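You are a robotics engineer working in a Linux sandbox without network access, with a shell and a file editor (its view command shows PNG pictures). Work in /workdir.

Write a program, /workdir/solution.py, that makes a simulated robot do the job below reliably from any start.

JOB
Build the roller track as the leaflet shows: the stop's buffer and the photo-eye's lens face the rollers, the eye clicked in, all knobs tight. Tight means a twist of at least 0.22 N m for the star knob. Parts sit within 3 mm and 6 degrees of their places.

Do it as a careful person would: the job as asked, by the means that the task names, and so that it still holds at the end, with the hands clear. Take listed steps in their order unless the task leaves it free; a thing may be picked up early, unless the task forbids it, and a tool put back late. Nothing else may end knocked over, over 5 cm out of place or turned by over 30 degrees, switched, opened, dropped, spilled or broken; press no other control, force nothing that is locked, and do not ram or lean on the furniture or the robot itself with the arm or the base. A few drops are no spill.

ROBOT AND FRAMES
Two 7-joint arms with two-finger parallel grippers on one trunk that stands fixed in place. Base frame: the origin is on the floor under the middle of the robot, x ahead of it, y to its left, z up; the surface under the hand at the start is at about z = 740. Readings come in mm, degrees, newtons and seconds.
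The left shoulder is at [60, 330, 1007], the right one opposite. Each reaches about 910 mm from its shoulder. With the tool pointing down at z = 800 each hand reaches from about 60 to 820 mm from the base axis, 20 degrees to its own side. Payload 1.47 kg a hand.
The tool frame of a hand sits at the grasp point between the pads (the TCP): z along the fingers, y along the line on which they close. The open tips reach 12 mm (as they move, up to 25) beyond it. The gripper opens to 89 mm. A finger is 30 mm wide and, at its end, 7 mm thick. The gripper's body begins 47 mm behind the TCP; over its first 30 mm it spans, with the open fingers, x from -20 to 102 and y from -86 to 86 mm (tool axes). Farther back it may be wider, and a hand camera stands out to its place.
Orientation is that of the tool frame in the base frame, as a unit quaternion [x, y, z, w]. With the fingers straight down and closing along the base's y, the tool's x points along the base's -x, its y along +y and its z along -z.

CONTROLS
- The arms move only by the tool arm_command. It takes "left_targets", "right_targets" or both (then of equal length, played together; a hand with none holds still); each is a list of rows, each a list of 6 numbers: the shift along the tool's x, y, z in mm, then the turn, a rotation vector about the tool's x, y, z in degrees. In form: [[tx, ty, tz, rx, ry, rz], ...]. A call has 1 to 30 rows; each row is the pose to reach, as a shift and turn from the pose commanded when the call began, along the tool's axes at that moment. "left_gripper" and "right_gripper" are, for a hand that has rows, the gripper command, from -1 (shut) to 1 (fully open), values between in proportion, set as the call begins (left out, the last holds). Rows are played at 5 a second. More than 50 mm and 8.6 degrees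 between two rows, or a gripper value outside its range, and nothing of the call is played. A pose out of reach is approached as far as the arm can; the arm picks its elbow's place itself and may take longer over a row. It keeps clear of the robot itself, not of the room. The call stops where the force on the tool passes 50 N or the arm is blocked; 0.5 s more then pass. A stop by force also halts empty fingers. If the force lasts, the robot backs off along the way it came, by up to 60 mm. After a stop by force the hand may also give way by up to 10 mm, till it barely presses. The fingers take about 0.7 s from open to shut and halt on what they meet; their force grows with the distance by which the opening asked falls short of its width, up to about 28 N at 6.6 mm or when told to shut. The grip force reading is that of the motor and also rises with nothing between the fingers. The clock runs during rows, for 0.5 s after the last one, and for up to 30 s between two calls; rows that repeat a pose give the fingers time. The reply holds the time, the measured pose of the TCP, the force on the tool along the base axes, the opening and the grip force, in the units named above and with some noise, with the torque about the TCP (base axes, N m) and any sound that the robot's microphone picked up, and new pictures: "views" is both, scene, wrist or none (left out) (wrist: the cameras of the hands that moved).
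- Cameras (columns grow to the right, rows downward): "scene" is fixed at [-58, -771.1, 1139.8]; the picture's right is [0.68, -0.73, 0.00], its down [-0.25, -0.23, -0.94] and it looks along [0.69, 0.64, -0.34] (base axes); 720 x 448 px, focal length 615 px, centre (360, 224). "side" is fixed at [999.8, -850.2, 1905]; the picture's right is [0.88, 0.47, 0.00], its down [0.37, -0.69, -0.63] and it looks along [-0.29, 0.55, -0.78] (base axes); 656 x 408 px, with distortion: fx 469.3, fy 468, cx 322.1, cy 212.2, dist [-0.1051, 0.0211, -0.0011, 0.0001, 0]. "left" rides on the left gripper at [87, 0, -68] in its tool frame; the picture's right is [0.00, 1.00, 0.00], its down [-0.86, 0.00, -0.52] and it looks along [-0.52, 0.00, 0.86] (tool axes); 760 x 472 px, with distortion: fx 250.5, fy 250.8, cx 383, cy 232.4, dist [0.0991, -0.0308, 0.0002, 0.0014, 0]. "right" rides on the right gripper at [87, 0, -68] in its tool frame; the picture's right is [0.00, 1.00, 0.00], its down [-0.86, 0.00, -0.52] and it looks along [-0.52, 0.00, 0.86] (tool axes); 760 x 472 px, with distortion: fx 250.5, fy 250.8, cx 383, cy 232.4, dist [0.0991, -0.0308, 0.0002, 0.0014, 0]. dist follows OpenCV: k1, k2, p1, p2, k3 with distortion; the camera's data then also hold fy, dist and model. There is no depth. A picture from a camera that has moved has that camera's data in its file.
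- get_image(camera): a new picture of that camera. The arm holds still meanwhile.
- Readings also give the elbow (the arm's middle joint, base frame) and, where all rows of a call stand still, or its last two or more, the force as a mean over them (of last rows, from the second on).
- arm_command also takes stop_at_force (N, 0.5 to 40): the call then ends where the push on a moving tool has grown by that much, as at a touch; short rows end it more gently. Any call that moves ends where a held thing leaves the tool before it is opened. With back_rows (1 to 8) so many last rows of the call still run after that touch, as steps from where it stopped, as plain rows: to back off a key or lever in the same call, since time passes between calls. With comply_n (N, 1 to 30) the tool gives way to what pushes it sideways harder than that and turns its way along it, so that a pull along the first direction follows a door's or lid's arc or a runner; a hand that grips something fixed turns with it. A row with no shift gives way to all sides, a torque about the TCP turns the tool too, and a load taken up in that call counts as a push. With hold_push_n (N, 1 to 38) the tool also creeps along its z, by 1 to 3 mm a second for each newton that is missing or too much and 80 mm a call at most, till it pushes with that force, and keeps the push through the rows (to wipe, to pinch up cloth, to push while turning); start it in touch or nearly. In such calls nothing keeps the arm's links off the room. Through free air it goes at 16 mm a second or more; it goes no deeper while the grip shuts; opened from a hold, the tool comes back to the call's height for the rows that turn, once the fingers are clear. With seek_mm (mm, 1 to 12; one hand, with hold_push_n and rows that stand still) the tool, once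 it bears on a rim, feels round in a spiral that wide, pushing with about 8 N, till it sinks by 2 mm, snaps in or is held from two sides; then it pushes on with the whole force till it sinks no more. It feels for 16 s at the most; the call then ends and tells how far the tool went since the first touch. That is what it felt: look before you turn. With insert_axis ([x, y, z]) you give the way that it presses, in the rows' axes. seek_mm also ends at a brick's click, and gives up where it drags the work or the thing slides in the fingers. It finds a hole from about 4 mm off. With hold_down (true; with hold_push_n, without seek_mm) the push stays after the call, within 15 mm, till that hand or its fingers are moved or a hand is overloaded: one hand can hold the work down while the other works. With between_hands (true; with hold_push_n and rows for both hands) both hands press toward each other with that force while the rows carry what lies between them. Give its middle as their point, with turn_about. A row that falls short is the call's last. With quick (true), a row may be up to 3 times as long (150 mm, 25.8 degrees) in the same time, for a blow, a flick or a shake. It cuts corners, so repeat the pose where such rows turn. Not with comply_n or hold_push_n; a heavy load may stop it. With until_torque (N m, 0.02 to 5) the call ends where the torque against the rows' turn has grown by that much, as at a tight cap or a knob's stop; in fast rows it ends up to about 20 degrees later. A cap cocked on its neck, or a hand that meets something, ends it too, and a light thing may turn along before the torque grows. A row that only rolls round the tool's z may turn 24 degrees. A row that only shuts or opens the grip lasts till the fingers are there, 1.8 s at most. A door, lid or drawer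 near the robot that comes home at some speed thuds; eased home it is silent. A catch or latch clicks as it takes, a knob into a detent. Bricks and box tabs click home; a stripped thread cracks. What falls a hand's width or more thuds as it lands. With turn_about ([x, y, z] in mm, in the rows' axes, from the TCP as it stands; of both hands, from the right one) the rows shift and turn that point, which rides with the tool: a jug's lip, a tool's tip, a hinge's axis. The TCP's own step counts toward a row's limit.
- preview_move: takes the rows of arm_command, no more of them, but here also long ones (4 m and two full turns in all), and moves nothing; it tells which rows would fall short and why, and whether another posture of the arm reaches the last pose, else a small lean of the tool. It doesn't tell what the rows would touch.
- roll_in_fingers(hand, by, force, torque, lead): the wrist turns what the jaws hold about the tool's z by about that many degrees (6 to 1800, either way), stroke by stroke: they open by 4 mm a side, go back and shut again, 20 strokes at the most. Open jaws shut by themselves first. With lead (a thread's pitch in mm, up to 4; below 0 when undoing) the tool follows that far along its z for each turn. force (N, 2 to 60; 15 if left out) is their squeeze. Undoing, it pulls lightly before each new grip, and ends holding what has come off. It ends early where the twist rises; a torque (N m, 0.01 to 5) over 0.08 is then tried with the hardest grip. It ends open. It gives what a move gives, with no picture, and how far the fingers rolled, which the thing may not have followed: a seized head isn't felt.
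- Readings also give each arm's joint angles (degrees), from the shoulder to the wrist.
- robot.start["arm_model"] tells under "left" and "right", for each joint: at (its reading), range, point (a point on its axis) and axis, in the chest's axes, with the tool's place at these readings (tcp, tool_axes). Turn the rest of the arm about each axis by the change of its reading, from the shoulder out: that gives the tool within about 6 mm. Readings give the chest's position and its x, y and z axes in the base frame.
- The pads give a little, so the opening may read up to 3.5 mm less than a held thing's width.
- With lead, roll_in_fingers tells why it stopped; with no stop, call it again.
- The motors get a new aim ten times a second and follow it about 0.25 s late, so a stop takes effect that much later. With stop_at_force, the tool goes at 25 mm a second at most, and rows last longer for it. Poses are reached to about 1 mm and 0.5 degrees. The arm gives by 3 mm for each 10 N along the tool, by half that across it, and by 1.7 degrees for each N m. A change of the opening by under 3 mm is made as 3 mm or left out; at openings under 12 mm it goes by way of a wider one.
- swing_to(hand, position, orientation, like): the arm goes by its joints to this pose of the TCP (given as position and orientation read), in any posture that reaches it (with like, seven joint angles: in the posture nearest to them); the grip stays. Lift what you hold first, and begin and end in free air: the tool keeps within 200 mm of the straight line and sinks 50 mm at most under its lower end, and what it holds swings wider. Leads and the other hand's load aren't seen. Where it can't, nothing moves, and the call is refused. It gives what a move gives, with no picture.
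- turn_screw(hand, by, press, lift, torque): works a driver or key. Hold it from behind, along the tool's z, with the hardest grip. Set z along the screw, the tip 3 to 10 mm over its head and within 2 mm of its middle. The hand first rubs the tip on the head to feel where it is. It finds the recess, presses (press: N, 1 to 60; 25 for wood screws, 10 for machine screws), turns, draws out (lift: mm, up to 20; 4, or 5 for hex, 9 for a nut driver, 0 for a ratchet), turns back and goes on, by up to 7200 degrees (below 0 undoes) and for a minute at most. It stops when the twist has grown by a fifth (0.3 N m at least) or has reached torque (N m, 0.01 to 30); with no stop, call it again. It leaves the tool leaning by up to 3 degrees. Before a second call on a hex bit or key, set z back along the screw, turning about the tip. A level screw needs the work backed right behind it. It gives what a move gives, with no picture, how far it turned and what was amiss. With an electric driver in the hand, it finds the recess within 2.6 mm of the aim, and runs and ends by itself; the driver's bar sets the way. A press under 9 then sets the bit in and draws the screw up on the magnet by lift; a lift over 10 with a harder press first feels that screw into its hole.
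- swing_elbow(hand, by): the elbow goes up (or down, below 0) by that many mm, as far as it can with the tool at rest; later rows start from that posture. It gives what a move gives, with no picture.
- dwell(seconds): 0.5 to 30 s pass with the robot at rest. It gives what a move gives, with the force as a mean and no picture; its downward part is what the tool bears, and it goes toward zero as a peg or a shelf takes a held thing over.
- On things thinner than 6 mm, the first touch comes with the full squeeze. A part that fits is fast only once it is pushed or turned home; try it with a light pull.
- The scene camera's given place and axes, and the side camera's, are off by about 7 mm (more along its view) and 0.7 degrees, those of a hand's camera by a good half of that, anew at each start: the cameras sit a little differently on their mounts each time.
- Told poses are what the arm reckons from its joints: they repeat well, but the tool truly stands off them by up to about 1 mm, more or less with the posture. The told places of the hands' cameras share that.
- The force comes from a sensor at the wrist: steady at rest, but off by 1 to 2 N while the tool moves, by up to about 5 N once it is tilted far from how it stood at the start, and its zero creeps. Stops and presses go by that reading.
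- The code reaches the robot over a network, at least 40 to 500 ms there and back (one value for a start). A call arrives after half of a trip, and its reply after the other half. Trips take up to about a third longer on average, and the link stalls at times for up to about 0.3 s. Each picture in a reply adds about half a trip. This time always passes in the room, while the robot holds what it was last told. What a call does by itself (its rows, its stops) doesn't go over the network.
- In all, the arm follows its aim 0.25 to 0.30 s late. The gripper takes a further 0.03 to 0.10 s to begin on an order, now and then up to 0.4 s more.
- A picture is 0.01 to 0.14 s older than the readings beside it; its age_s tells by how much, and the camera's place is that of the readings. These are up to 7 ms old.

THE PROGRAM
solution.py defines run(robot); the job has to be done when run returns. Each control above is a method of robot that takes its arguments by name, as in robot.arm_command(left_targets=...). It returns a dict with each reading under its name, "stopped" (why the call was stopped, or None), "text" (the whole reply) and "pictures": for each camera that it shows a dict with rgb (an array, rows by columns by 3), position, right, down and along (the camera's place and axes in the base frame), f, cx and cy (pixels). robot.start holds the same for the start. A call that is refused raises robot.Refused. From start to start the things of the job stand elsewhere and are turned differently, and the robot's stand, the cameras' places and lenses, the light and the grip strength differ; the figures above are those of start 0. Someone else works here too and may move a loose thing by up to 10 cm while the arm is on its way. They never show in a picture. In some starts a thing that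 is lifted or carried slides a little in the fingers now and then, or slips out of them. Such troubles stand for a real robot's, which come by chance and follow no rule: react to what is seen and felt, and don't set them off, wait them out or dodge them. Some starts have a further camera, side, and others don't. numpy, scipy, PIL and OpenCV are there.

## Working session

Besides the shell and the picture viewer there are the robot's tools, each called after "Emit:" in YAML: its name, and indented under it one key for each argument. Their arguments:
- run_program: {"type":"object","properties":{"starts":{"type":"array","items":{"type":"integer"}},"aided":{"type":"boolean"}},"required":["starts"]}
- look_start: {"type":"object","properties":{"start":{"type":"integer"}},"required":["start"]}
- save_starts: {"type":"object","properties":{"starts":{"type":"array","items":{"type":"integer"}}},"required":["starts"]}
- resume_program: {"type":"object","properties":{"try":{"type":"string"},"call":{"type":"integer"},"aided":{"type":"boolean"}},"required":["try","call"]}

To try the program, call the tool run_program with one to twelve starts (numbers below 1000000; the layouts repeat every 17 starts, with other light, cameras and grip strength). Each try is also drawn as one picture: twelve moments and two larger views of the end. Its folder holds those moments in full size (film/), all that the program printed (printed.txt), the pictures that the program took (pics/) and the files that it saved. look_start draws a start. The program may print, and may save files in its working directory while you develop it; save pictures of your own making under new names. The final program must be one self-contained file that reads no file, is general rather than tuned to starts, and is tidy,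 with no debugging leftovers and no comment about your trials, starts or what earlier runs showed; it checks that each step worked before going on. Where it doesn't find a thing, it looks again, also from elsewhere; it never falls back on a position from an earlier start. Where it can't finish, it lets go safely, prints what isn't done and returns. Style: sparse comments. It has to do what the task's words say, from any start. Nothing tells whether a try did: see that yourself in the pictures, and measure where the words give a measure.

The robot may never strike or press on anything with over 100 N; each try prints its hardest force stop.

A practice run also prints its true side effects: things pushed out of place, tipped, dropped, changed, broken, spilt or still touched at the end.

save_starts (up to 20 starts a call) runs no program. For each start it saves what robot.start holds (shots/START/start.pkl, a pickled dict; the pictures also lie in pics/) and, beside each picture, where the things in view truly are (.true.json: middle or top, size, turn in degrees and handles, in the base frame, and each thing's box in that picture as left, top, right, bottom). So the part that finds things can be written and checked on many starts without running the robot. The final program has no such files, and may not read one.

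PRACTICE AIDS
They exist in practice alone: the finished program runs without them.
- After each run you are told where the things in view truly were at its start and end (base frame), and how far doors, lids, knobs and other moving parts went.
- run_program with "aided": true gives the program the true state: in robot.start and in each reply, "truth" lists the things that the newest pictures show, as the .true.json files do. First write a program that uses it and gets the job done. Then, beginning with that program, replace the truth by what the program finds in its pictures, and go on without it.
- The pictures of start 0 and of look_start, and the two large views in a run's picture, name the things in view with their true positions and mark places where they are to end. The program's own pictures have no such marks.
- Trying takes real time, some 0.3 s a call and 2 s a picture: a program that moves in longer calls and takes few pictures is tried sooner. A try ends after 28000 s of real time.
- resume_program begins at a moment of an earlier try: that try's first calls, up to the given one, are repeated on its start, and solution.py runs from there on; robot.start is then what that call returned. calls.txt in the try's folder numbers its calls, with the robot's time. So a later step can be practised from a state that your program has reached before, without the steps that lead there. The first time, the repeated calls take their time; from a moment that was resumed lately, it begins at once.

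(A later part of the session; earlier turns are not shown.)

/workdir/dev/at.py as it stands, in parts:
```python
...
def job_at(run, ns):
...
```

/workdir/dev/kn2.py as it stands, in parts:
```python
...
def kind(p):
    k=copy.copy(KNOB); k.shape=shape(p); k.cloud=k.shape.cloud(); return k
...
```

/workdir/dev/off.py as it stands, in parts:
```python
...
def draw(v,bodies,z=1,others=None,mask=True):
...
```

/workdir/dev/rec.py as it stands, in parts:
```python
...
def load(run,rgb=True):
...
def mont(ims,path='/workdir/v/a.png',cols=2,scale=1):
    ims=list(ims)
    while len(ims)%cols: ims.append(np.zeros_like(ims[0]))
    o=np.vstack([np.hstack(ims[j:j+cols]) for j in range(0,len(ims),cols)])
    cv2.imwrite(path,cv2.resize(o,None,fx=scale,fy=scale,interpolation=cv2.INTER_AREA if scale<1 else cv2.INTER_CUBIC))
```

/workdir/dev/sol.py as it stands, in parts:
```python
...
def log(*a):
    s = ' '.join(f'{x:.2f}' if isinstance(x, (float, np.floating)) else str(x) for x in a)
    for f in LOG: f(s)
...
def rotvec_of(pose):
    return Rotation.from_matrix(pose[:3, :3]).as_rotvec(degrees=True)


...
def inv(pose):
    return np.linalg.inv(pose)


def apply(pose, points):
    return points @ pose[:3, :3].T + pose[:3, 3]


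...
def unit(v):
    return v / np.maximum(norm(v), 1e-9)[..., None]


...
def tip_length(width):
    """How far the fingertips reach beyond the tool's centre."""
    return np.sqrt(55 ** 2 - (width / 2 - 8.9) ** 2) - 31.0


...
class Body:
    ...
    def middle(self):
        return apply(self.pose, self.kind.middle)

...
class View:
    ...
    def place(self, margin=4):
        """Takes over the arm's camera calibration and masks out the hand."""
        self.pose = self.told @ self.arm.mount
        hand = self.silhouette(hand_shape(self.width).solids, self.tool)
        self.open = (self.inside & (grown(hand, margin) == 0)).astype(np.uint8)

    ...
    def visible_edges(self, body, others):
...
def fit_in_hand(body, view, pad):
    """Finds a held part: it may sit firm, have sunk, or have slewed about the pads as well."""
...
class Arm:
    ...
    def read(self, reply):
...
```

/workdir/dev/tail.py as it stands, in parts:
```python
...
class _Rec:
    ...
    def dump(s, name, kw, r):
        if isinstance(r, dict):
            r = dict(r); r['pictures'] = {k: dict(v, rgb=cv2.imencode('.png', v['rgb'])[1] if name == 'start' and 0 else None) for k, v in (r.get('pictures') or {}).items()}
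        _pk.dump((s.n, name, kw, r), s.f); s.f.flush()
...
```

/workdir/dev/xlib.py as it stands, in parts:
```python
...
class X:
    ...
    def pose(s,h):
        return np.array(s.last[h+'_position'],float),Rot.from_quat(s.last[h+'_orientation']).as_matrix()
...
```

```bash
cd /workdir; ls runs | tail -15; cat dev/lv; cat dev/at.py; cat dev/p2.py; cat dev/head.py; cat dev/tail.py; cat dev/build.py
```

```text
026_start178
026_start2009
026_start2012
027_start2015
027_start2016
027_start2017
027_start2018
027_start2019
027_start2020
027_start2021
027_start2022
027_start2023
028_start2009
028_start2016
028_start2020
#!/usr/bin/env python3
import sys,re
run,a,b=sys.argv[1],int(sys.argv[2]),int(sys.argv[3]); ex=r' \? |route|support|\]   frame |elbow|above|stop (left|right) stopped.*force on the tool|rival'+('|'+sys.argv[4] if len(sys.argv)>4 else '')
for l in open(f'/workdir/runs/{run}/log.txt'):
    m=re.match(r'\[(\d+) \d+\]',l)
    if m and a<=int(m[1])<=b and not re.search(ex,l): print(re.sub(r' +',' ',re.sub(r'^\[(\d+) \d+\]',r'\1',l.rstrip()))[:150])
"""views with the program's state at given look calls"""
from off import *
def job_at(run, ns):
    run='/workdir/runs/'+run
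    R=load(run,rgb=False); S={n:s for n,t,s in states(run) if t=='look'}; out=[]
    class Rb: start=R[0][3]
    for n in ns:
        j=Job(Rb); restore(j,S[n]); r=R[n][3]; cam=list(r['pictures'])[0]; p=r['pictures'][cam]
        p['rgb']=np.ascontiguousarray(cv2.imread(p['file'])[...,::-1])
        a=[a for a in j.arms if a.name==cam][0]; a.read(r); v=View(a,p); v.place()
        if a.load: a.load.pose=a.pose@a.held
        out.append((j,a,v))
    return out
def looks(run): return [n for n,t,s in states('/workdir/runs/'+run) if t=='look']
if __name__=='__main__':
    import sys
    L=looks(sys.argv[1]); ns=[min(L,key=lambda k:abs(k-int(n))) for n in sys.argv[2:]]; print(ns)
    mont([draw(v,[b for b in j.bodies if b.kind not in (LEAFLET,RACK)],1,j.bodies) for j,a,v in job_at(sys.argv[1],ns)])
from at import *
import sys
L=[]; LOG.append(L.append)
ims=[]
for (j,a,v),n in zip(job_at('028_start2020',[201,228,235,261]),[201,228,235,261]):
    b=a.load; L.clear(); nominal=b.pose; m=colour_masks(b.kind,[v])
    print(n,'nominal cover',round(coverage(b,[v],m),2),'edges',len(v.visible_edges(b,[])[0]))
    d0=draw(v,[b],3)
    s=fit_in_hand(b,v,apply(a.pose,Z*(tip_length(a.load_width)-6)))
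    print('  result',round(s,2),round(coverage(b,[v],m),2)); 
    for l in L[:4]+sorted(L,key=lambda l:-float(l.split(')')[1].split()[1]))[:3]: print(l)
    ims+=[d[660:1140,950:1330] for d in (d0,draw(v,[b],3))]
mont(ims,cols=4)
import numpy as np
np.set_printoptions(precision=2, suppress=True, linewidth=220)
LOG = []
def log(*a):
    s = ' '.join(f'{x:.2f}' if isinstance(x, (float, np.floating)) else str(x) for x in a)
    for f in LOG: f(s)
JOB = []
def state_of(j):
    return dict(bodies=[(b.kind.name, b.pose, b.seat, b.oriented, b.step) for b in j.bodies], outline=j.bench, step=getattr(j, 'step', None), working=j.working and j.working.name,
                arms=[{k: (j.bodies.index(v) if k == 'load' and v in j.bodies else None if k == 'load' else v) for k, v in vars(a).items() if k not in ('robot', 'reply')} for a in j.arms])
def restore(j, st):
    KN = {k.name: k for k in (FRAME, RACK, LEAFLET) + PARTS}
    j.bodies = []
    for n, P, seat, o, *k in st['bodies']:
        b = Body(KN[n], P); b.seat, b.oriented, b.step = seat, o, (k or [None])[0]; j.bodies.append(b)
    j.step = st['step'] or 0
    j.frame = j.bodies[0] if j.bodies else None; j.bench = st["outline"] if st["outline"] is None or st["outline"].shape[1] == 3 else np.c_[st["outline"], np.full(len(st["outline"]), 740.)]
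    for a, d in zip(j.arms, st['arms']):
        vars(a).update(d); a.load = None if d['load'] is None else j.bodies[d['load']]
    j.working = {a.name: a for a in j.arms}.get(st['working'])
def snapshot(tag):
    import pickle
    if JOB and hasattr(JOB[0].arms[0].robot, 'n'):
        with open('state.pkl', 'ab') as f: pickle.dump((JOB[0].arms[0].robot.n, tag, state_of(JOB[0])), f)
def states(run):
    import pickle
    out = []
    with open(run + '/state.pkl', 'rb') as f:
        while True:
            try: out.append(pickle.load(f))
            except Exception: return out
def resume(j):
    import os
    if j.arms[0].robot.start.get('time', 0) < 1: return None
    here = np.array(j.arms[0].robot.start['left_position'] + j.arms[0].robot.start['right_position'])
    for line in open('/workdir/dev/resume.txt'):
        run, n = line.split()
        st = [s for k, t, s in states('/workdir/runs/' + run) if k == int(n) and t == 'step'][0]
        if np.abs(np.r_[st['arms'][0]['pose'][:3, 3], st['arms'][1]['pose'][:3, 3]] - here).max() < 3:
            restore(j, st); return st['step']


def mischief(job, arm): pass


import pickle as _pk, time as _tm, traceback as _tb
class _Rec:
    def __init__(s, robot):
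        s.r = robot; s.Refused = robot.Refused; s.start = dict(_pk.load(open('/workdir/shots/0/start.pkl', 'rb')), **robot.start); s.n = 0; s.t = robot.start.get('time', 0)
        s.f = open('rec.pkl', 'wb'); s.dump('start', {}, robot.start)
    def dump(s, name, kw, r):
        if isinstance(r, dict):
            r = dict(r); r['pictures'] = {k: dict(v, rgb=cv2.imencode('.png', v['rgb'])[1] if name == 'start' and 0 else None) for k, v in (r.get('pictures') or {}).items()}
        _pk.dump((s.n, name, kw, r), s.f); s.f.flush()
    def __getattr__(s, name):
        def call(**kw):
            s.n += 1
            try: r = getattr(s.r, name)(**kw)
            except s.Refused as e:
                s.dump(name, kw, str(e)); raise
            s.t = r.get('time', s.t); s.dump(name, kw, r); return r
        return call
_run = run
def run(robot):
    cv2.setNumThreads(1)
    rec = _Rec(robot); f = open('log.txt', 'w')
    LOG[:] = [lambda s: (f.write(f'[{rec.n} {rec.t:.0f}] {s}\n'), f.flush())]
    try: _run(rec)
    except Exception:
        log(_tb.format_exc()); print(_tb.format_exc()[-700:])
    log('end cpu', _tm.process_time(), 'rss', __import__('resource').getrusage(0).ru_maxrss // 1000)
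import sys,glob,re
mode=sys.argv[1]; extra=sys.argv[2:]
src=''.join(open(f).read() for f in sorted(glob.glob('/workdir/src/*.py')))
if mode=='final':
    src='\n'.join(l for l in src.split('\n') if not l.endswith('# dev'))
    src=src.replace(' as refusal:',':').replace('          self.survey()','        self.survey()')
    open('/workdir/solution.py','w').write(src.rstrip()+'\n')
else:
    src=open('/workdir/dev/head.py').read()+src+''.join(open(f).read() for f in extra)
    open('/workdir/dev/sol.py','w').write(src)
    if mode=='dev': open('/workdir/solution.py','w').write(src+open('/workdir/dev/tail.py').read())
```

```bash
cd /workdir; dev/lv 028_start2020 185 300 '\? (hand|perch|on top|photo)' | cut -c1-170 | head -150
```

```text
187 load 0.99 [ 0.02 -0.09 -0.15] [-0.07 -0.01 0.06]
189 put down [ 0.39 0.42 -0.14] [ 0.6 -0.5 0.2]
191 move photo-eye [118. 126.8 50.5] right cost 29.12 from [ 520.45 -479.69 750. ] to [460. 60. 740.] lean 52.00
194 seen photo-eye 0.80 [ 0.75 -0.28 -0. ] [-0. 0.01 -0.27]
197 close 0.83 [-5.56 -1.97 0.05] [ 0. -0.01 0.73]
198 gripped 30.10 [-0.16 0.13 0.17] [ 0.65 -0.15 -0.15]
201 load 0.38 [-0.06 -0.12 -0.8 ] [ 0.03 -11.17 -0.07]
203 put down [0.6 0.03 1.02] [ 0.3 -0.4 0.8]
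213 inspected spacer [473.25 -77.04 756.01] [-0.58 0.28 0.01]
213 search photo-eye [459.84 73.91 763.03] [-0. 0. 1.] 1.18
213 move photo-eye [118. 126.8 50.5] right cost 13.80 from [459.84 73.91 763.03] to [778.27 3.36 790.5 ] lean 22.00
218 seen photo-eye 0.96 [ 0.47 0.24 -0.01] [-0. 0. -0.45]
221 close 0.85 [-0.24 0.04 -0.01] [0. 0.01 0.01]
222 gripped 20.00 [-0.15 -0.31 -0.06] [ 0.37 -0.3 -0.08]
228 load 0.78 [ 4.89 0.37 -9.29] [-0.03 20.24 0.01]
228 SETBACK the photo-eye is held the wrong way round
235 load 0.69 [-3.43 0.02 7.27] [ 0. -18.57 -0.01]
235 SETBACK the photo-eye is held the wrong way round
242 load 0.69 [ 0.08 0.08 -0.05] [-0. 0.19 0. ]
244 put down [ 0.7 -0. -2.34] [ 0.2 -0.4 0.4]
246 move photo-eye [118. 126.8 50.5] left cost 15.54 from [475.63 194.9 763. ] to [778.27 3.36 790.5 ] lean 22.00
253 seen photo-eye 0.94 [0.27 1.74 0. ] [-0. 0. 0.14]
256 close 0.81 [ 0.32 -0.33 0. ] [-0. 0. -0.68]
257 gripped 20.00 [ 0.1 0.26 -0.14] [ 0.38 1.01 -0.05]
261 load 0.80 [ 1.32 0.08 -12.53] [-0.01 13.04 0. ]
261 SETBACK the photo-eye is held the wrong way round
266 load 0.69 [ 1.89 0.14 10.58] [ -0.01 -13.23 0.02]
266 SETBACK the photo-eye is held the wrong way round
266 GAVE UP 6
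270 load 0.69 [ 0.13 -0.11 0.06] [-0. 0. 0.]
272 put down [ 0.36 0.37 -1.23] [ 0. 0.8 -0.1]
277 end cpu 106.33 rss 290
```

```bash
cd /workdir; grep -E '^\[(228|235|261|266) ' runs/028_start2020/log.txt | cut -c1-170 | awk 'NR<=200' | grep -vE 'route' | head -110
```

```text
[228 603]    ? hand (0, 0, 0) 0.60 0.59 [-0.16 -0.   -0.79 -0.    0.87 -0.  ]
[228 603]    ? hand (0, 3, 0) 0.66 0.61 [ 0.21 -0.    1.19 -0.    1.06 -0.  ]
[228 603]    ? hand (0, 8, 0) 0.30 0.24 [ 0.55 -0.    2.97  0.   -0.52 -0.  ]
[228 603]    ? hand (0, 14, 0) 0.14 0.07 [ 0.88  0.    2.76  0.   -1.36  0.  ]
[228 603]    ? hand (0, 0, 0) 0.67 0.56 [ 0.22  0.   -1.86 -0.    1.18 -0.  ]
[228 603]    ? hand (0, 0, -9) 0.66 0.48 [-1.5  -0.   -3.28 -0.   10.07 -0.  ]
[228 603]    ? hand (0, 0, 9) 0.66 0.50 [ 3.55 -0.   -3.16  0.   -5.42 -0.01]
[228 603]    ? hand (0, 0, -20) 0.23 -0.07 [-0.47  0.   -0.3   0.   -0.27 -0.  ]
[228 603]    ? hand (0, 0, 20) 0.57 0.36 [-1.97 -0.04  6.72 -0.01  5.68  0.01]
[228 603]    ? hand (0, 0, -32) 0.23 -0.10 [ 0.61 -0.    0.37  0.    0.6  -0.  ]
[228 603]    ? hand (0, 0, 32) 0.46 0.28 [-0.59  0.1   1.01  0.01  3.39 -0.03]
[228 603]    ? hand (0, 6, 0) 0.67 0.55 [ 0.38 -0.    3.82  0.01  1.27 -0.01]
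[228 603]    ? hand (0, 6, -9) 0.67 0.49 [-1.33  0.    2.39  0.   10.14 -0.01]
[228 603]    ? hand (0, 6, 9) 0.47 0.34 [-1.35  0.01 -1.93  0.    4.74 -0.01]
[228 603]    ? hand (0, 6, -20) 0.09 -0.20 [-1.56  0.   -0.99 -0.   -1.43  0.  ]
[228 603]    ? hand (0, 6, 20) 0.78 0.63 [-0.46  0.08 -0.8   0.02  0.24 -0.02]
[228 603]    ? hand (0, 6, -32) 0.19 0.01 [-0.17  0.   -0.11 -0.   -0.87  0.  ]
[228 603]    ? hand (0, 6, 32) 0.68 0.48 [ 0.77 -0.03 -4.44 -0.   -0.88  0.03]
[228 603]    ? hand (0, 12, 0) 0.45 0.34 [ 1.51 -0.   -0.29  0.   -3.42 -0.  ]
[228 603]    ? hand (0, 12, -9) 0.43 0.30 [-1.65  0.    1.11  0.    3.54 -0.  ]
[228 603]    ? hand (0, 12, 9) 0.45 0.32 [-0.09  0.01  1.71  0.    4.25 -0.  ]
[228 603]    ? hand (0, 12, -20) 0.10 -0.19 [ 0.56 -0.    0.28  0.    0.51 -0.  ]
[228 603]    ? hand (0, 12, 20) 0.74 0.59 [ 0.58  0.01 -1.04 -0.    0.01  0.  ]
[228 603]    ? hand (0, 12, -32) 0.44 0.23 [-4.31  0.    3.2   0.    0.62 -0.  ]
[228 603]    ? hand (0, 12, 32) 0.79 0.60 [ 0.66 -0.03  0.37 -0.01 -3.36  0.02]
[228 603]   load 0.78 [ 4.89  0.37 -9.29] [-0.03 20.24  0.01]
[228 603]   support photo-eye [ 0.98  0.07  0.   -2.37] [180.   0.  -0.]
[228 603] SETBACK the photo-eye is held the wrong way round
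[235 616]    ? hand (0, 0, 0) 0.19 0.18 [ 0.02 -0.    0.06  0.   -0.08 -0.  ]
[235 616]    ? hand (0, 3, 0) 0.15 0.11 [ 0.05 -0.    0.78 -0.01  0.1   0.01]
[235 616]    ? hand (0, 8, 0) 0.08 0.03 [ 0.12 -0.    2.85  0.    0.03 -0.  ]
[235 616]    ? hand (0, 14, 0) 0.07 0.03 [ 0.02 -0.    0.19  0.    0.04 -0.  ]
[235 616]    ? hand (0, 0, 0) 0.22 0.09 [ 0.2  -0.    0.64 -0.   -1.23  0.  ]
[235 616]    ? hand (0, 0, -9) 0.24 0.07 [-0.66  0.   -2.04 -0.01  3.    0.01]
[235 616]    ? hand (0, 0, 9) 0.22 0.09 [-0.48  0.   -0.44  0.   -0.72 -0.  ]
[235 616]    ? hand (0, 0, -20) 0.69 0.35 [-1.98 -0.    2.33 -0.01  1.43  0.01]
[235 616]    ? hand (0, 0, 20) 0.18 -0.02 [ 0.56 -0.    2.49  0.   -9.63  0.  ]
[235 616]    ? hand (0, 0, -32) 0.49 0.10 [ 1.46  0.   -4.09  0.    8.11  0.  ]
[235 616]    ? hand (0, 0, 32) 0.10 -0.09 [-1.05  0.   -1.12  0.    0.45 -0.  ]
[235 616]    ? hand (0, 6, 0) 0.24 0.13 [ 1.01 -0.    0.48 -0.01  3.35  0.01]
[235 616]    ? hand (0, 6, -9) 0.10 -0.03 [-0.87  0.   -0.86 -0.   -0.91  0.  ]
[235 616]    ? hand (0, 6, 9) 0.21 0.05 [-1.04  0.   -2.3  -0.    8.97  0.01]
[235 616]    ? hand (0, 6, -20) 0.48 0.18 [ 1.23 -0.    0.8  -0.   -3.88  0.  ]
[235 616]    ? hand (0, 6, 20) 0.20 0.05 [ 0.49 -0.    0.6  -0.01 -0.5   0.01]
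[235 616]    ? hand (0, 6, -32) 0.12 -0.22 [-0.22  0.   -1.06  0.    0.06 -0.  ]
[235 616]    ? hand (0, 6, 32) 0.20 0.01 [ 1.33 -0.    1.62  0.   -3.17  0.  ]
[235 616]    ? hand (0, 12, 0) 0.08 -0.03 [-0.67  0.   -1.2   0.    1.61 -0.  ]
[235 616]    ? hand (0, 12, -9) 0.09 -0.04 [ 1.64 -0.    2.51 -0.   -0.45 -0.  ]
[235 616]    ? hand (0, 12, 9) 0.09 -0.04 [-1.08  0.   -1.32  0.    0.86 -0.  ]
[235 616]    ? hand (0, 12, -20) 0.14 -0.11 [ 0.86 -0.    0.34  0.    1.74 -0.  ]
[235 616]    ? hand (0, 12, 20) 0.07 -0.08 [ 1.38 -0.    1.48  0.   -0.37 -0.  ]
[235 616]    ? hand (0, 12, -32) 0.47 0.14 [-1.05  0.   -0.39 -0.    2.49  0.  ]
[235 616]    ? hand (0, 12, 32) 0.27 0.04 [-0.11  0.   -0.28 -0.   11.37  0.  ]
[235 616]   load 0.69 [-3.43  0.02  7.27] [  0.   -18.57  -0.01]
[235 616]   support photo-eye [ 0.98  0.   -0.55 -1.59] [180.   0.  -0.]
[235 616] SETBACK the photo-eye is held the wrong way round
[261 678]    ? hand (0, 0, 0) 0.66 0.65 [ 0.61 -0.   -0.07  0.   -0.59 -0.01]
[261 678]    ? hand (0, 3, 0) 0.67 0.61 [ 0.69 -0.    2.71  0.01 -0.54 -0.02]
[261 678]    ? hand (0, 8, 0) 0.17 0.13 [-0.31  0.   -1.4  -0.   -0.51 -0.  ]
[261 678]    ? hand (0, 14, 0) 0.14 0.09 [ 0.11 -0.    3.2  -0.   -0.15 -0.  ]
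[261 678]    ? hand (0, 0, 0) 0.68 0.58 [ 0.85 -0.   -0.56  0.01 -0.63 -0.02]
[261 678]    ? hand (0, 0, -9) 0.67 0.52 [-0.84  0.   -2.04  0.01  8.26 -0.02]
[261 678]    ? hand (0, 0, 9) 0.72 0.56 [-2.68 -0.    5.7   0.   -0.17 -0.01]
[261 678]    ? hand (0, 0, -20) 0.40 0.25 [ 0.05 -0.    0.45  0.01  0.25 -0.01]
[261 678]    ? hand (0, 0, 20) 0.59 0.43 [-0.84 -0.33 -1.84 -0.08  0.99  0.12]
[261 678]    ? hand (0, 0, -32) 0.25 -0.09 [ 0.44 -0.    1.88  0.01  1.5  -0.01]
[261 678]    ? hand (0, 0, 32) 0.32 0.13 [ 0.47  0.21  0.54  0.01  3.02 -0.07]
[261 678]    ? hand (0, 6, 0) 0.61 0.50 [ 1.4  -0.    3.92  0.   -0.38 -0.01]
[261 678]    ? hand (0, 6, -9) 0.40 0.27 [-1.04  0.   -2.44  0.    2.52 -0.  ]
[261 678]    ? hand (0, 6, 9) 0.68 0.56 [ 0.94  0.05 -2.39  0.02  1.11 -0.02]
[261 678]    ? hand (0, 6, -20) 0.09 -0.22 [-0.85  0.   -0.71 -0.   -0.77  0.  ]
[261 678]    ? hand (0, 6, 20) 0.72 0.55 [-0.81 -0.34  2.12 -0.08 -1.2   0.11]
[261 678]    ? hand (0, 6, -32) 0.43 0.23 [-2.46  0.    0.87  0.   -5.11 -0.  ]
[261 678]    ? hand (0, 6, 32) 0.24 0.06 [-1.43  0.04 -0.42  0.    1.22 -0.01]
[261 678]    ? hand (0, 12, 0) 0.52 0.40 [ 2.36 -0.    0.55  0.   -5.22 -0.  ]
[261 678]    ? hand (0, 12, -9) 0.47 0.35 [-0.64  0.    1.61  0.    2.02 -0.  ]
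[261 678]    ? hand (0, 12, 9) 0.80 0.67 [ 0.57 -0.    0.78  0.01  4.04 -0.01]
[261 678]    ? hand (0, 12, -20) 0.10 -0.19 [ 1.01 -0.    0.97  0.    0.83 -0.  ]
[261 678]    ? hand (0, 12, 20) 0.58 0.43 [ 1.35 -0.04 -2.07 -0.01 -0.36  0.02]
[261 678]    ? hand (0, 12, -32) 0.46 0.26 [-3.25  0.    2.42  0.    1.62 -0.01]
[261 678]    ? hand (0, 12, 32) 0.33 0.13 [-0.12 -0.16  2.88 -0.01 -3.69  0.05]
[261 678]   load 0.80 [  1.32   0.08 -12.53] [-0.01 13.04  0.  ]
[261 678]   support photo-eye [ 0.98  0.17  0.   -2.43] [180.   0.   0.]
[261 678] SETBACK the photo-eye is held the wrong way round
[266 690]    ? hand (0, 0, 0) 0.32 0.30 [-0.02  0.01  0.32 -0.   -0.01  0.  ]
[266 690]    ? hand (0, 3, 0) 0.31 0.26 [ 0.1   0.01  2.81  0.01  0.48 -0.01]
[266 690]    ? hand (0, 8, 0) 0.11 0.07 [ 0.05  0.01  2.41  0.    0.05 -0.  ]
[266 690]    ? hand (0, 14, 0) 0.23 0.16 [-0.37  0.01 -4.58  0.01 -0.8  -0.01]
[266 690]    ? hand (0, 0, 0) 0.33 0.20 [-0.78  0.01  1.09  0.   -0.17 -0.  ]
[266 690]    ? hand (0, 0, -9) 0.55 0.30 [ 2.9  -0.   -0.19  0.01 -2.72 -0.01]
[266 690]    ? hand (0, 0, 9) 0.24 0.11 [-0.01  0.02 -0.95  0.01  1.09 -0.01]
[266 690]    ? hand (0, 0, -20) 0.69 0.33 [-7.01  0.    3.49  0.01  6.77 -0.01]
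[266 690]    ? hand (0, 0, 20) 0.23 0.06 [-0.13  0.    2.12 -0.   -4.66  0.  ]
[266 690]    ? hand (0, 0, -32) 0.64 0.28 [ 7.09  0.   -3.11  0.01 -3.39 -0.01]
[266 690]    ? hand (0, 0, 32) 0.25 0.07 [-0.15 -0.01 -1.27  0.    3.26  0.  ]
[266 690]    ? hand (0, 6, 0) 0.12 0.02 [-0.09  0.    0.53  0.   -0.51 -0.  ]
[266 690]    ? hand (0, 6, -9) 0.14 -0.04 [-0.71  0.   -1.55 -0.   -0.25 -0.  ]
[266 690]    ? hand (0, 6, 9) 0.06 -0.06 [ 0.8   0.    0.8   0.    1.38 -0.  ]
[266 690]    ? hand (0, 6, -20) 0.46 0.18 [-0.78  0.    0.27  0.01  2.36 -0.01]
[266 690]    ? hand (0, 6, 20) 0.11 -0.04 [-1.4  -0.   -1.47 -0.    1.56 -0.  ]
[266 690]    ? hand (0, 6, -32) 0.18 -0.12 [-0.26  0.   -0.93 -0.   -0.34  0.  ]
[266 690]    ? hand (0, 6, 32) 0.23 0.04 [ 1.27  0.01  2.76 -0.    1.03 -0.  ]
[266 690]    ? hand (0, 12, 0) 0.13 0.03 [-0.71  0.02 -1.31  0.    1.46 -0.01]
[266 690]    ? hand (0, 12, -9) 0.15 -0.03 [-0.54  0.    2.37 -0.    0.06  0.  ]
[266 690]    ? hand (0, 12, 9) 0.10 -0.02 [-0.56  0.01 -1.53  0.    1.43 -0.  ]
[266 690]    ? hand (0, 12, -20) 0.48 0.21 [ 1.83 -0.    0.43  0.01 -2.98 -0.01]
[266 690]    ? hand (0, 12, 20) 0.10 -0.06 [ 0.06 -0.    2.05 -0.   -3.37  0.  ]
[266 690]    ? hand (0, 12, -32) 0.25 -0.17 [-2.46  0.   -1.85  0.01 -2.57 -0.01]
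[266 690]    ? hand (0, 12, 32) 0.16 -0.03 [-1.24 -0.   -1.35  0.    2.51 -0.  ]
[266 690]   load 0.69 [ 1.89  0.14 10.58] [ -0.01 -13.23   0.02]
```

```bash
cd /workdir; python3 dev/build.py lib; cat dev/off.py | head -80; cat dev/inh.py; cat dev/inh2.py
```

```text
from rec import *
import sol
from sol import *
cv2.setNumThreads(1)
def views_of(run,toldcam=False):
    R=load(run)
    class Rb: start=R[0][3]
    arms={n:Arm(Rb,n) for n in('left','right')}; V=[]
    for n,name,kw,r in R[1:]:
        if not isinstance(r,dict): continue
        if 'left_position' in r:
            for a in arms.values(): a.read(r)
        for cam,p in r['pictures'].items():
            if cam in arms:
                v=View(arms[cam],p); v.n=n; V.append(v)
                if toldcam: v.told[:3,3]=p['position']; v.place()
    return arms,V,R[0][3].get('truth')
def draw(v,bodies,z=1,others=None,mask=True):
    im=cv2.resize(v.rgb[...,::-1],None,fx=z,fy=z,interpolation=cv2.INTER_CUBIC)
    if mask:
        c,_=cv2.findContours(cv2.resize(v.open,None,fx=z,fy=z,interpolation=0),cv2.RETR_LIST,cv2.CHAIN_APPROX_NONE); cv2.drawContours(im,c,-1,(0,255,255),1)
    for b in bodies:
        P=v.visible_edges(b,bodies if others is None else others)[0]
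        for x,y in (v.project(P)+.5)*z-.5: im[int(round(y)):int(round(y))+1+(z>1),int(round(x)):int(round(x))+1+(z>1)]=(255,0,255) if 'rubber' in getattr(b.kind,'name','') or 'eye' in getattr(b.kind,'name','') else (0,0,255)
    return im
from at import *
import sys,time
def scan(j,a,v):
    body=a.load; nominal=a.pose@a.held; kind=body.kind
    closing=np.abs(a.held[1,:3]).round()
    sigma=np.r_[3-2.6*closing,0.4+4*closing+12*Z*(kind is KNOB)]
    pad=apply(a.pose,np.array([0,0,tip_length(a.load_width)-8]))
    out=[]
    for down,ang in product((0,5,10),(0,-8,8,-16,16,-26,26)):
        body.pose=shift(0,0,-down)@about(pad,turn(a.pose[:3,1]*ang))@nominal
        s=refit(body,[v],[],sigma,nominal[:3,:3],(10,6,4,2.5,2))
        ch=inv(a.pose)@body.pose@inv(a.held); p=apply(inv(a.pose),pad)
        out.append((s,down,ang,apply(ch,p)-p,rotvec_of(ch),body.pose))
    body.pose=nominal; s=refit(body,[v],[],sigma/3,nominal[:3,:3],(5,3,2,2))
    print(kind.name,'tight %.2f'%s)
    out.sort(key=lambda o:-o[0]); shown=[]
    for o in out:
        if all(norm(o[3]-q[3])>1.5 or abs(o[4][1]-q[4][1])>2 for q in shown) and len(shown)<3: shown.append(o); print('   %.2f'%o[0],o[1:3],o[3],o[4])
    body.pose=out[0][5]
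ims=[]
for run,ns in eval(sys.argv[1]):
    for j,a,v in job_at(run,ns):
        t=time.time(); scan(j,a,v); ims.append(draw(v,[a.load],2,[],False)[:,450:1070])
mont(ims[:8],cols=4,scale=.65)
from at import *
import sys,time,re
tot={}
for run in sys.argv[1:]:
    S=[(n,s) for n,t,s in states('/workdir/runs/'+run) if t=='look' and any(a['load'] is not None for a in s['arms'])]
    txt=open('/workdir/runs/'+run+'/log.txt').read()
    end=int((re.findall(r'\[(\d+) \d+\] SETBACK the star knob does',txt)+[9999])[0])
    print(run)
    for n,s in S:
        if n>end: break
        (j,a,v),=job_at(run,[n]); b=a.load; nom=b.pose; t=time.time()
        sc=fit_in_hand(b,v,apply(a.pose,Z*(tip_length(a.load_width)-6)))
        cl=a.pose[:3,1]; lv=unit(np.cross(cl,Z)); ax=np.c_[lv,cl,np.cross(lv,cl)]
        d=(b.middle()-apply(nom,b.kind.middle))@ax; r=rotvec_of(b.pose@inv(nom))@ax
        old=re.findall(r'\[%d \d+\]   load ([01].*)'%n,txt); left=re.findall(r'\[%d \d+\]   lowered .* left (\S+)'%(n+2),txt)
        tot.setdefault(b.kind.name,[]).append(np.r_[sc,d,r[1],time.time()-t])
        if norm(d)>2 or abs(r[1])>2.5 or sc<.55: print('  ',n,b.kind.name,'%.2f'%sc,d,'%.1f'%r[1],'| old',old,left)
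for k,v in tot.items(): v=np.array(v); print(k,len(v),'median',np.median(v,0),'spread',np.percentile(v,84,0)/2-np.percentile(v,16,0)/2,'min',v[:,0].min().round(2))
```

```bash
cd /workdir; grep -n "place(" src_012/*.py src_017/*.py src_020/*.py src_025/c_vision.py src_025/d_arm.py | grep -v "def \|frame"; cat dev/rec.py; cat dev/mont.py
```

```text
src_012/c_vision.py:46:        self.place(10)
src_012/c_vision.py:185:        view.place()
src_012/f_job.py:145:                view.place(10)
src_017/c_vision.py:47:        self.place(10)
src_017/c_vision.py:186:        view.place()
src_017/f_job.py:159:                view.place(10)
src_020/c_vision.py:48:        self.place(10)
src_020/c_vision.py:168:        view.place(10)
src_020/c_vision.py:198:        view.place()
src_025/c_vision.py:48:        self.place(10)
src_025/c_vision.py:170:        view.place(10)
src_025/c_vision.py:200:        view.place()
import pickle,cv2,glob,os,numpy as np
def load(run,rgb=True):
    out=[]; f=open(f'{run}/rec.pkl','rb'); files={}
    for p in sorted(glob.glob(f'{run}/pics/*.png'),key=lambda p:int(os.path.basename(p).split('_')[0])): files.setdefault(p.split('_')[-1][:-4],[]).append(p)
    while True:
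        try: n,name,kw,r=pickle.load(f)
        except Exception: break
        if isinstance(r,dict):
            for k,v in r['pictures'].items():
                v['file']=files[k].pop(0) if files.get(k) else None
                if rgb and v['file']: v['rgb']=np.ascontiguousarray(cv2.imread(v['file'])[...,::-1])
        out.append((n,name,kw,r))
    return out
def mont(ims,path='/workdir/v/a.png',cols=2,scale=1):
    ims=list(ims)
    while len(ims)%cols: ims.append(np.zeros_like(ims[0]))
    o=np.vstack([np.hstack(ims[j:j+cols]) for j in range(0,len(ims),cols)])
    cv2.imwrite(path,cv2.resize(o,None,fx=scale,fy=scale,interpolation=cv2.INTER_AREA if scale<1 else cv2.INTER_CUBIC))
import pickle,cv2,numpy as np,sys
s=pickle.load(open(sys.argv[1],'rb'))
idx=[int(a) for a in sys.argv[2].split(',')]
ims=[]
for i in idx:
    im=np.ascontiguousarray(s[i]['rgb'][::-1,::-1,::-1]); cv2.putText(im,str(i),(5,25),0,.8,(0,0,255),2); ims.append(im)
if len(ims)==1: out=cv2.resize(ims[0],None,fx=2,fy=2,interpolation=cv2.INTER_CUBIC)
else:
    if len(ims)%2: ims.append(np.zeros_like(ims[0]))
    out=np.vstack([np.hstack(ims[j:j+2]) for j in range(0,len(ims),2)])
cv2.imwrite(sys.argv[3],out)
```

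```bash
cd /workdir/dev; cat > p3.py <<'E'
from at import *
ims=[]
for (j,a,v),n in zip(job_at('028_start2020',[228,261]),[228,261]):
    b=a.load
    for m in (10,4):
        v.place(m); b.pose=a.pose@a.held
        d0=draw(v,[b],3)
        s=fit_in_hand(b,v,apply(a.pose,Z*(tip_length(a.load_width)-6)))
        print(n,m,round(s,2),len(v.visible_edges(b,[])[0]),b.middle()-apply(a.pose@a.held,b.kind.middle))
        ims+=[d[660:1140,950:1330] for d in (d0,draw(v,[b],3))]
mont(ims,cols=4)
E
python3 p3.py
```

```text
228 10 0.78 37 [ 4.89  0.37 -9.29]
228 4 0.88 35 [ 0.05  0.01 -1.1 ]
261 10 0.8 31 [  1.32   0.08 -12.53]
261 4 0.95 34 [-0.69 -0.11 -0.32]
```

View /workdir/v/a.png

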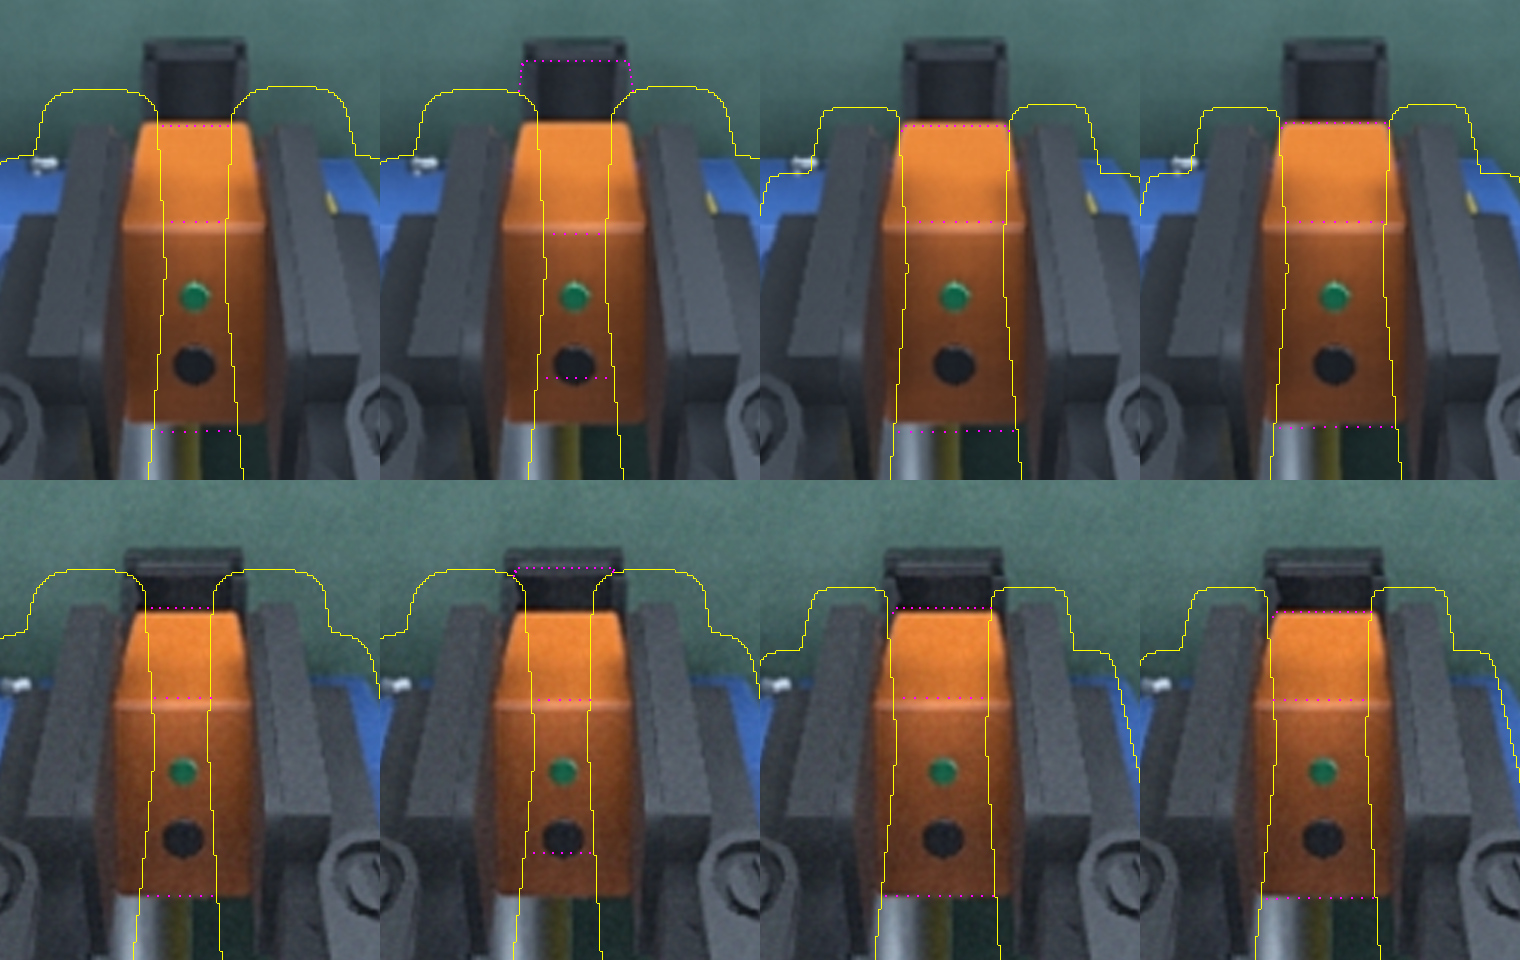

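```bash
cd /workdir/dev; cat > p4.py <<'E'
from at import *
import sys,time,re,pickle
out=[]
for run in sys.argv[2:]:
    txt=open('/workdir/runs/'+run+'/log.txt').read()
    ns=sorted({int(n) for n in re.findall(r'\[(\d+) \d+\]   load [01]',txt)})
    for n,(j,a,v) in zip(ns,job_at(run,ns)):
        b=a.load; nom=b.pose; row=[run,n,b.kind.name,a.load_width]
        for m in (10,4):
            v.place(m); b.pose=nom
            sc=fit_in_hand(b,v,apply(a.pose,Z*(tip_length(a.load_width)-6)))
            cl=a.pose[:3,1]; lv=unit(np.cross(cl,Z)); ax=np.c_[lv,cl,np.cross(lv,cl)]
            d=(b.middle()-apply(nom,b.kind.middle))@ax; r=rotvec_of(b.pose@inv(nom))@ax
            row.append(np.r_[sc,d,r[1]])
        out.append(row)
pickle.dump(out,open(sys.argv[1],'wb'))
E
cd /workdir/runs; A=$(ls -d 025_* | head -9); B=$(ls -d 027_* 028_*); cd ../dev; (time python3 p4.py A.pkl $A) 2>&1 | tail -4 & (time python3 p4.py B.pkl $B) 2>&1 | tail -4; wait
python3 - <<'E'
import pickle,numpy as np
np.set_printoptions(precision=2,suppress=True,linewidth=200)
R=pickle.load(open('A.pkl','rb'))+pickle.load(open('B.pkl','rb'))
T={}
for r in R: T.setdefault((r[2],r[3]),[]).append(np.r_[r[4],r[5]])
for k,v in sorted(T.items()):
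    v=np.array(v); print(k,len(v),'score',np.median(v[:,0]).round(2),np.median(v[:,5]).round(2),'min',v[:,0].min().round(2),v[:,5].min().round(2),'diff med',np.median(v[:,6:]-v[:,1:5],0),'sd',np.percentile(np.abs(v[:,6:]-v[:,1:5]),90,0))
for r in R:
    if np.abs(r[4][1:4]-r[5][1:4]).max()>1.5 or abs(r[4][4]-r[5][4])>2 or (r[4][0]>.5)!=(r[5][0]>.5): print(*r)
E
```

```text
real	0m0.697s
user	0m0.636s
sys	0m0.027s

real	0m0.717s
user	0m0.673s
sys	0m0.044sTraceback (most recent call last):
  File "<stdin>", line 3, in <module>
FileNotFoundError: [Errno 2] No such file or directory: 'A.pkl'
```

```bash
cd /workdir/dev; python3 p4.py A.pkl 028_start2020 2>&1 | tail -5; ls ../runs | tr '\n' ' '; ls ../runs/027_start2015 ../runs/025_start2006
```

```text
002_start0 003_start0 004_start0 005_start18 005_start19 005_start20 005_start21 005_start24 005_start30 006_start34 006_start36 006_start37 006_start44 006_start47 006_start48 006_start49 006_start50 007_start0 008_start51 008_start53 009_start0 010_start68 010_start70 010_start71 011_start0 012_start73 012_start75 012_start78 012_start81 012_start82 012_start83 012_start84 012_start88 013_start103 013_start106 013_start108 013_start109 013_start110 013_start111 013_start113 013_start114 014_start119 014_start121 014_start122 014_start124 014_start129 014_start132 014_start133 014_start134 015_start120 015_start123 015_start125 015_start126 015_start128 015_start130 015_start131 015_start135 016_start136 016_start138 016_start141 016_start144 017_start136 017_start138 017_start144 017_start146 018_start153 018_start154 018_start155 018_start156 018_start157 018_start158 018_start159 018_start160 019_start161 019_start162 019_start163 019_start164 019_start165 019_start166 019_start167 019_start168 021_start169 021_start170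 021_start171 021_start172 021_start173 021_start174 021_start175 021_start182 022_start176 022_start177 022_start178 022_start179 022_start180 022_start181 022_start183 022_start184 023_start184 024_start176 024_start179 024_start180 024_start183 024_start184 025_start2006 025_start2007 025_start2008 025_start2009 025_start2010 025_start2011 025_start2012 025_start2013 025_start2014 026_start167 026_start178 026_start2009 026_start2012 027_start2015 027_start2016 027_start2017 027_start2018 027_start2019 027_start2020 027_start2021 027_start2022 027_start2023 028_start2009 028_start2016 028_start2020 ../runs/025_start2006:
calls.txt
film
film.png
pics
printed.txt
solution.py

../runs/027_start2015:
calls.txt
film
film.png
pics
printed.txt
solution.py
```

```bash
cd /workdir/runs; A=$(ls -d 021_* 026_* 028_*); B=$(ls -d 022_* 024_* 023_*); cd ../dev; (time python3 p4.py A.pkl $A) > A.txt 2>&1 & (time python3 p4.py B.pkl $B) > B.txt 2>&1; wait; tail -4 A.txt B.txt
cat > p5.py <<'E'
import pickle,numpy as np
np.set_printoptions(precision=2,suppress=True,linewidth=200)
R=pickle.load(open('A.pkl','rb'))+pickle.load(open('B.pkl','rb'))
T={}
for r in R: T.setdefault((r[2],float(r[3])),[]).append(np.r_[r[4],r[5]])
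for k,v in sorted(T.items()):
    v=np.array(v); print(k,len(v),'score',np.median(v[:,0]).round(2),np.median(v[:,5]).round(2),'min',v[:,0].min().round(2),v[:,5].min().round(2),'diff med',np.median(v[:,6:]-v[:,1:5],0),'p90',np.percentile(np.abs(v[:,6:]-v[:,1:5]),90,0))
for r in R:
    if np.abs(r[4][1:4]-r[5][1:4]).max()>1.5 or abs(r[4][4]-r[5][4])>2 or (r[4][0]>.5)!=(r[5][0]>.5): print(*r)
E
python3 p5.py
```

```text
('end stop', 23.8) 56 score 0.86 0.85 min 0.25 0.19 diff med [-0.01  0.01 -0.02  0.02] p90 [0.09 0.03 0.25 0.13]
('guide rail', 18.0) 3 score 0.68 0.97 min 0.66 0.96 diff med [-0.   -0.01  0.08 -0.09] p90 [0.   0.02 0.23 0.17]
('guide rail', 26.0) 167 score 0.81 0.83 min 0.6 0.65 diff med [ 0.   -0.01  0.04 -0.03] p90 [0.07 0.1  0.23 0.26]
('photo-eye', 20.0) 16 score 0.74 0.96 min 0.66 0.88 diff med [ 0.02 -0.03 -0.03 -0.01] p90 [1.12 0.2  4.3  6.94]
('photo-eye', 30.0) 57 score 0.94 0.94 min 0.38 0.39 diff med [-0.01 -0.   -0.01  0.03] p90 [0.13 0.1  0.13 0.14]
('photo-eye', 46.0) 9 score 0.89 0.9 min 0.78 0.77 diff med [-0.02 -0.    0.01  0.  ] p90 [0.17 0.02 0.15 0.1 ]
('rubber roller', 38.0) 56 score 0.7 0.73 min 0.58 0.61 diff med [-0.02  0.01 -0.09  0.08] p90 [0.1  0.1  0.5  0.43]
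('spacer', 20.0) 186 score 0.83 0.81 min 0.69 0.66 diff med [ 0.    0.01 -0.03  0.02] p90 [0.14 0.18 0.14 0.23]
('star knob', 37.3) 236 score 0.77 0.78 min 0.55 0.61 diff med [-0. -0. -0. -0.] p90 [0.09 0.1  0.12 0.07]
('steel roller', 38.0) 228 score 0.78 0.8 min 0.55 0.58 diff med [ 0.    0.    0.01 -0.01] p90 [0.05 0.11 0.25 0.19]
021_start170 276 guide rail 26 [ 0.6  -0.08 -0.01 -0.1  -2.23] [ 0.84 -5.11  0.28  0.92 -5.27]
021_start170 279 guide rail 26 [ 0.87 -4.27  0.09  1.14 -2.94] [ 0.84 -0.09  0.02  0.55 -2.13]
021_start171 308 star knob 37.3 [ 0.7  -0.68  0.13 -2.67 -0.27] [ 0.69 -1.28  0.06 -1.11 -0.21]
021_start174 149 photo-eye 30 [ 0.92  2.56 -0.03 -2.79 -1.58] [ 0.96  0.93  0.07 -0.69  1.59]
021_start174 162 photo-eye 30 [ 0.83  0.15  0.   -0.47 -0.2 ] [ 0.99 -0.43  0.   -3.77 -0.97]
026_start2009 196 spacer 20 [ 0.71  0.23 -0.15 -2.67 -0.18] [ 0.67 -0.09 -0.16 -0.26 -0.45]
026_start2012 366 guide rail 26 [ 0.77 -0.11 -0.05 -3.05 -0.7 ] [ 0.75  0.14 -0.24 -0.54 -1.93]
026_start2012 376 guide rail 26 [0.69 0.02 0.03 0.54 0.95] [ 0.79  0.22  0.01  2.46 -0.21]
028_start2020 228 photo-eye 20 [ 0.78 -4.91  0.08 -9.29 20.24] [ 0.88 -0.05 -0.   -1.1   0.96]
028_start2020 261 photo-eye 20 [  0.8   -1.32  -0.   -12.53  13.04] [ 0.95  0.7   0.04 -0.32 -0.62]
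022_start176 92 rubber roller 38 [ 0.68  0.69 -0.11 -0.2  -1.19] [ 0.73  0.61 -0.04 -1.76 -0.61]
022_start179 142 photo-eye 30 [ 0.92 -0.14  0.02 -0.21  0.2 ] [ 0.89 -1.35 -0.06 -4.17  0.99]
022_start183 239 spacer 20 [ 0.73 -0.09  0.13  0.01  0.07] [ 0.74 -0.12  0.19 -3.39  0.1 ]
023_start184 73 end stop 23.8 [ 0.87  1.    0.11 -0.79 -0.97] [ 0.84  0.28 -0.   -4.26  0.05]tail: option used in invalid context -- 4
```

```bash
cd /workdir/dev; cat > p3.py <<'E'
from at import *
import sys
ims=[]
for run,n in eval(sys.argv[1]):
    (j,a,v),=job_at(run,[n]); b=a.load
    for m in (10,4):
        v.place(m); b.pose=a.pose@a.held
        s=fit_in_hand(b,v,apply(a.pose,Z*(tip_length(a.load_width)-6)))
        print(n,m,round(s,2),len(v.visible_edges(b,[])[0]),b.middle()-apply(a.pose@a.held,b.kind.middle))
        ims+=[draw(v,[b],3)[600:1140,930:1370]]
mont(ims,cols=4,scale=.9)
E
python3 p3.py "[('022_start179',142),('022_start183',239),('023_start184',73),('021_start174',162)]"; cd ..; dev/lv 022_start179 138 150; dev/lv 022_start183 236 246; dev/lv 023_start184 70 80; dev/lv 021_start174 146 170
```

```text
142 10 0.92 38 [ 0.02  0.14 -0.21]
142 4 0.89 50 [-0.08  1.35 -4.17]
239 10 0.73 35 [ 0.15 -0.03  0.01]
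239 4 0.74 49 [ 0.22 -0.05 -3.39]
73 10 0.87 100 [-0.98 -0.21 -0.79]
73 4 0.84 128 [-0.28 -0.02 -4.26]
162 10 0.83 33 [-0.01 -0.15 -0.47]
162 4 0.99 44 [ 0.03  0.42 -3.77]
140 load 0.94 [-0.02 0.38 -0.52] [-0.02 2.57 0. ]
142 load 0.92 [ 0.02 0.14 -0.21] [-0.01 0.2 0.02]
144 lowered (0, 0, 0) left 1.78 of 10 [0.11 1.49 1.78] [ 2.4 0.5 -0.7] [ 0.2 -0.19 -0.17]
145 pushed 10 -0.40 [-3.43 -4.13 15. ] False
146 text heard: snap
146 pushed 14 -1.20 [-3.76 -5.38 19.44] True
150 verify photo-eye 0.83 [ 1.27 -0.13 -0.49] [-0.22 0.14 -0.04]
150 move spacer [-110. 90. 78.] right cost 13.03 from [ 733.12 -405.67 756.13] to [587.65 230.55 818. ] lean 22.00
237 load 0.74 [ 0.16 0. -0.1 ] [0.01 0.03 0.01]
239 load 0.73 [ 0.15 -0.03 0.01] [-0.01 0.07 -0.01]
241 lowered (0, 0, 0) left 0.31 of 63 [-0.06 0.49 0.31] [-0.1 0.1 0.3] [0.03 0.02 0. ]
244 verify spacer 0.86 [ 0.32 0.17 -2.11] [-0.12 -0.1 0. ]
244 move spacer [ 70. -90. 78.] right cost 11.44 from [ 609.18 -385.5 756.06] to [526.23 63.23 818. ] lean 15.00
246 seen spacer 0.78 [-0.04 0.29 -0. ] [-0. 0. -0.]
70 gripped 23.90 [-0.24 0.79 0.36] [0.08 0.26 0.21]
73 load 0.87 [-0.98 -0.21 -0.79] [ 0.12 -0.97 0.08]
75 load 0.85 [-0.18 0.04 -0.25] [ 0.03 -0.16 0.08]
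77 lowered (0, 0, 0) left 36.86 of 36 [-0.61 1.07 36.86] [-0.2 0.1 -0.8] [-0.02 -0.01 -0.01]
80 load 0.86 [ 0.01 0.11 -0.17] [ 0.01 -0.02 0.01]
146 gripped 30.00 [0.05 0.08 0.14] [-0.15 0.46 0.09]
149 load 0.92 [-2.47 0.64 -2.79] [-0.04 -1.58 0.03]
151 put down [-0.39 0.01 -2.23] [0.2 0.2 1. ]
153 move photo-eye [118. 126.8 50.5] right cost 18.31 from [ 429.53 -420.01 750. ] to [727.8 11.5 790.5] lean 52.00
155 seen photo-eye 0.90 [ 1.43 -0.67 0. ] [ 0. -0. -0.32]
158 close 0.94 [-3.32 0.69 0.02] [-0. -0. 0.06]
159 gripped 30.00 [ 0.45 -0.33 0.34] [-0.02 0.38 -0.14]
162 load 0.83 [-0.01 -0.15 -0.47] [ 0.01 -0.2 -0.01]
164 load 0.85 [ 0.02 0.19 -0.49] [-0.01 0.03 0. ]
166 lowered (0, 0, 0) left -0.42 of 10 [-0.4 0.92 -0.42] [1.1 0.7 1. ] [-0.01 -0.08 -0.05]
167 pushed 10 -0.40 [-1.81 -0.93 11.66] False
168 pushed 14 -0.20 [-4.73 -2.77 16.68] False
169 text heard: snap
169 pushed 18 -1.20 [-6.83 -3.91 21.02] True
```

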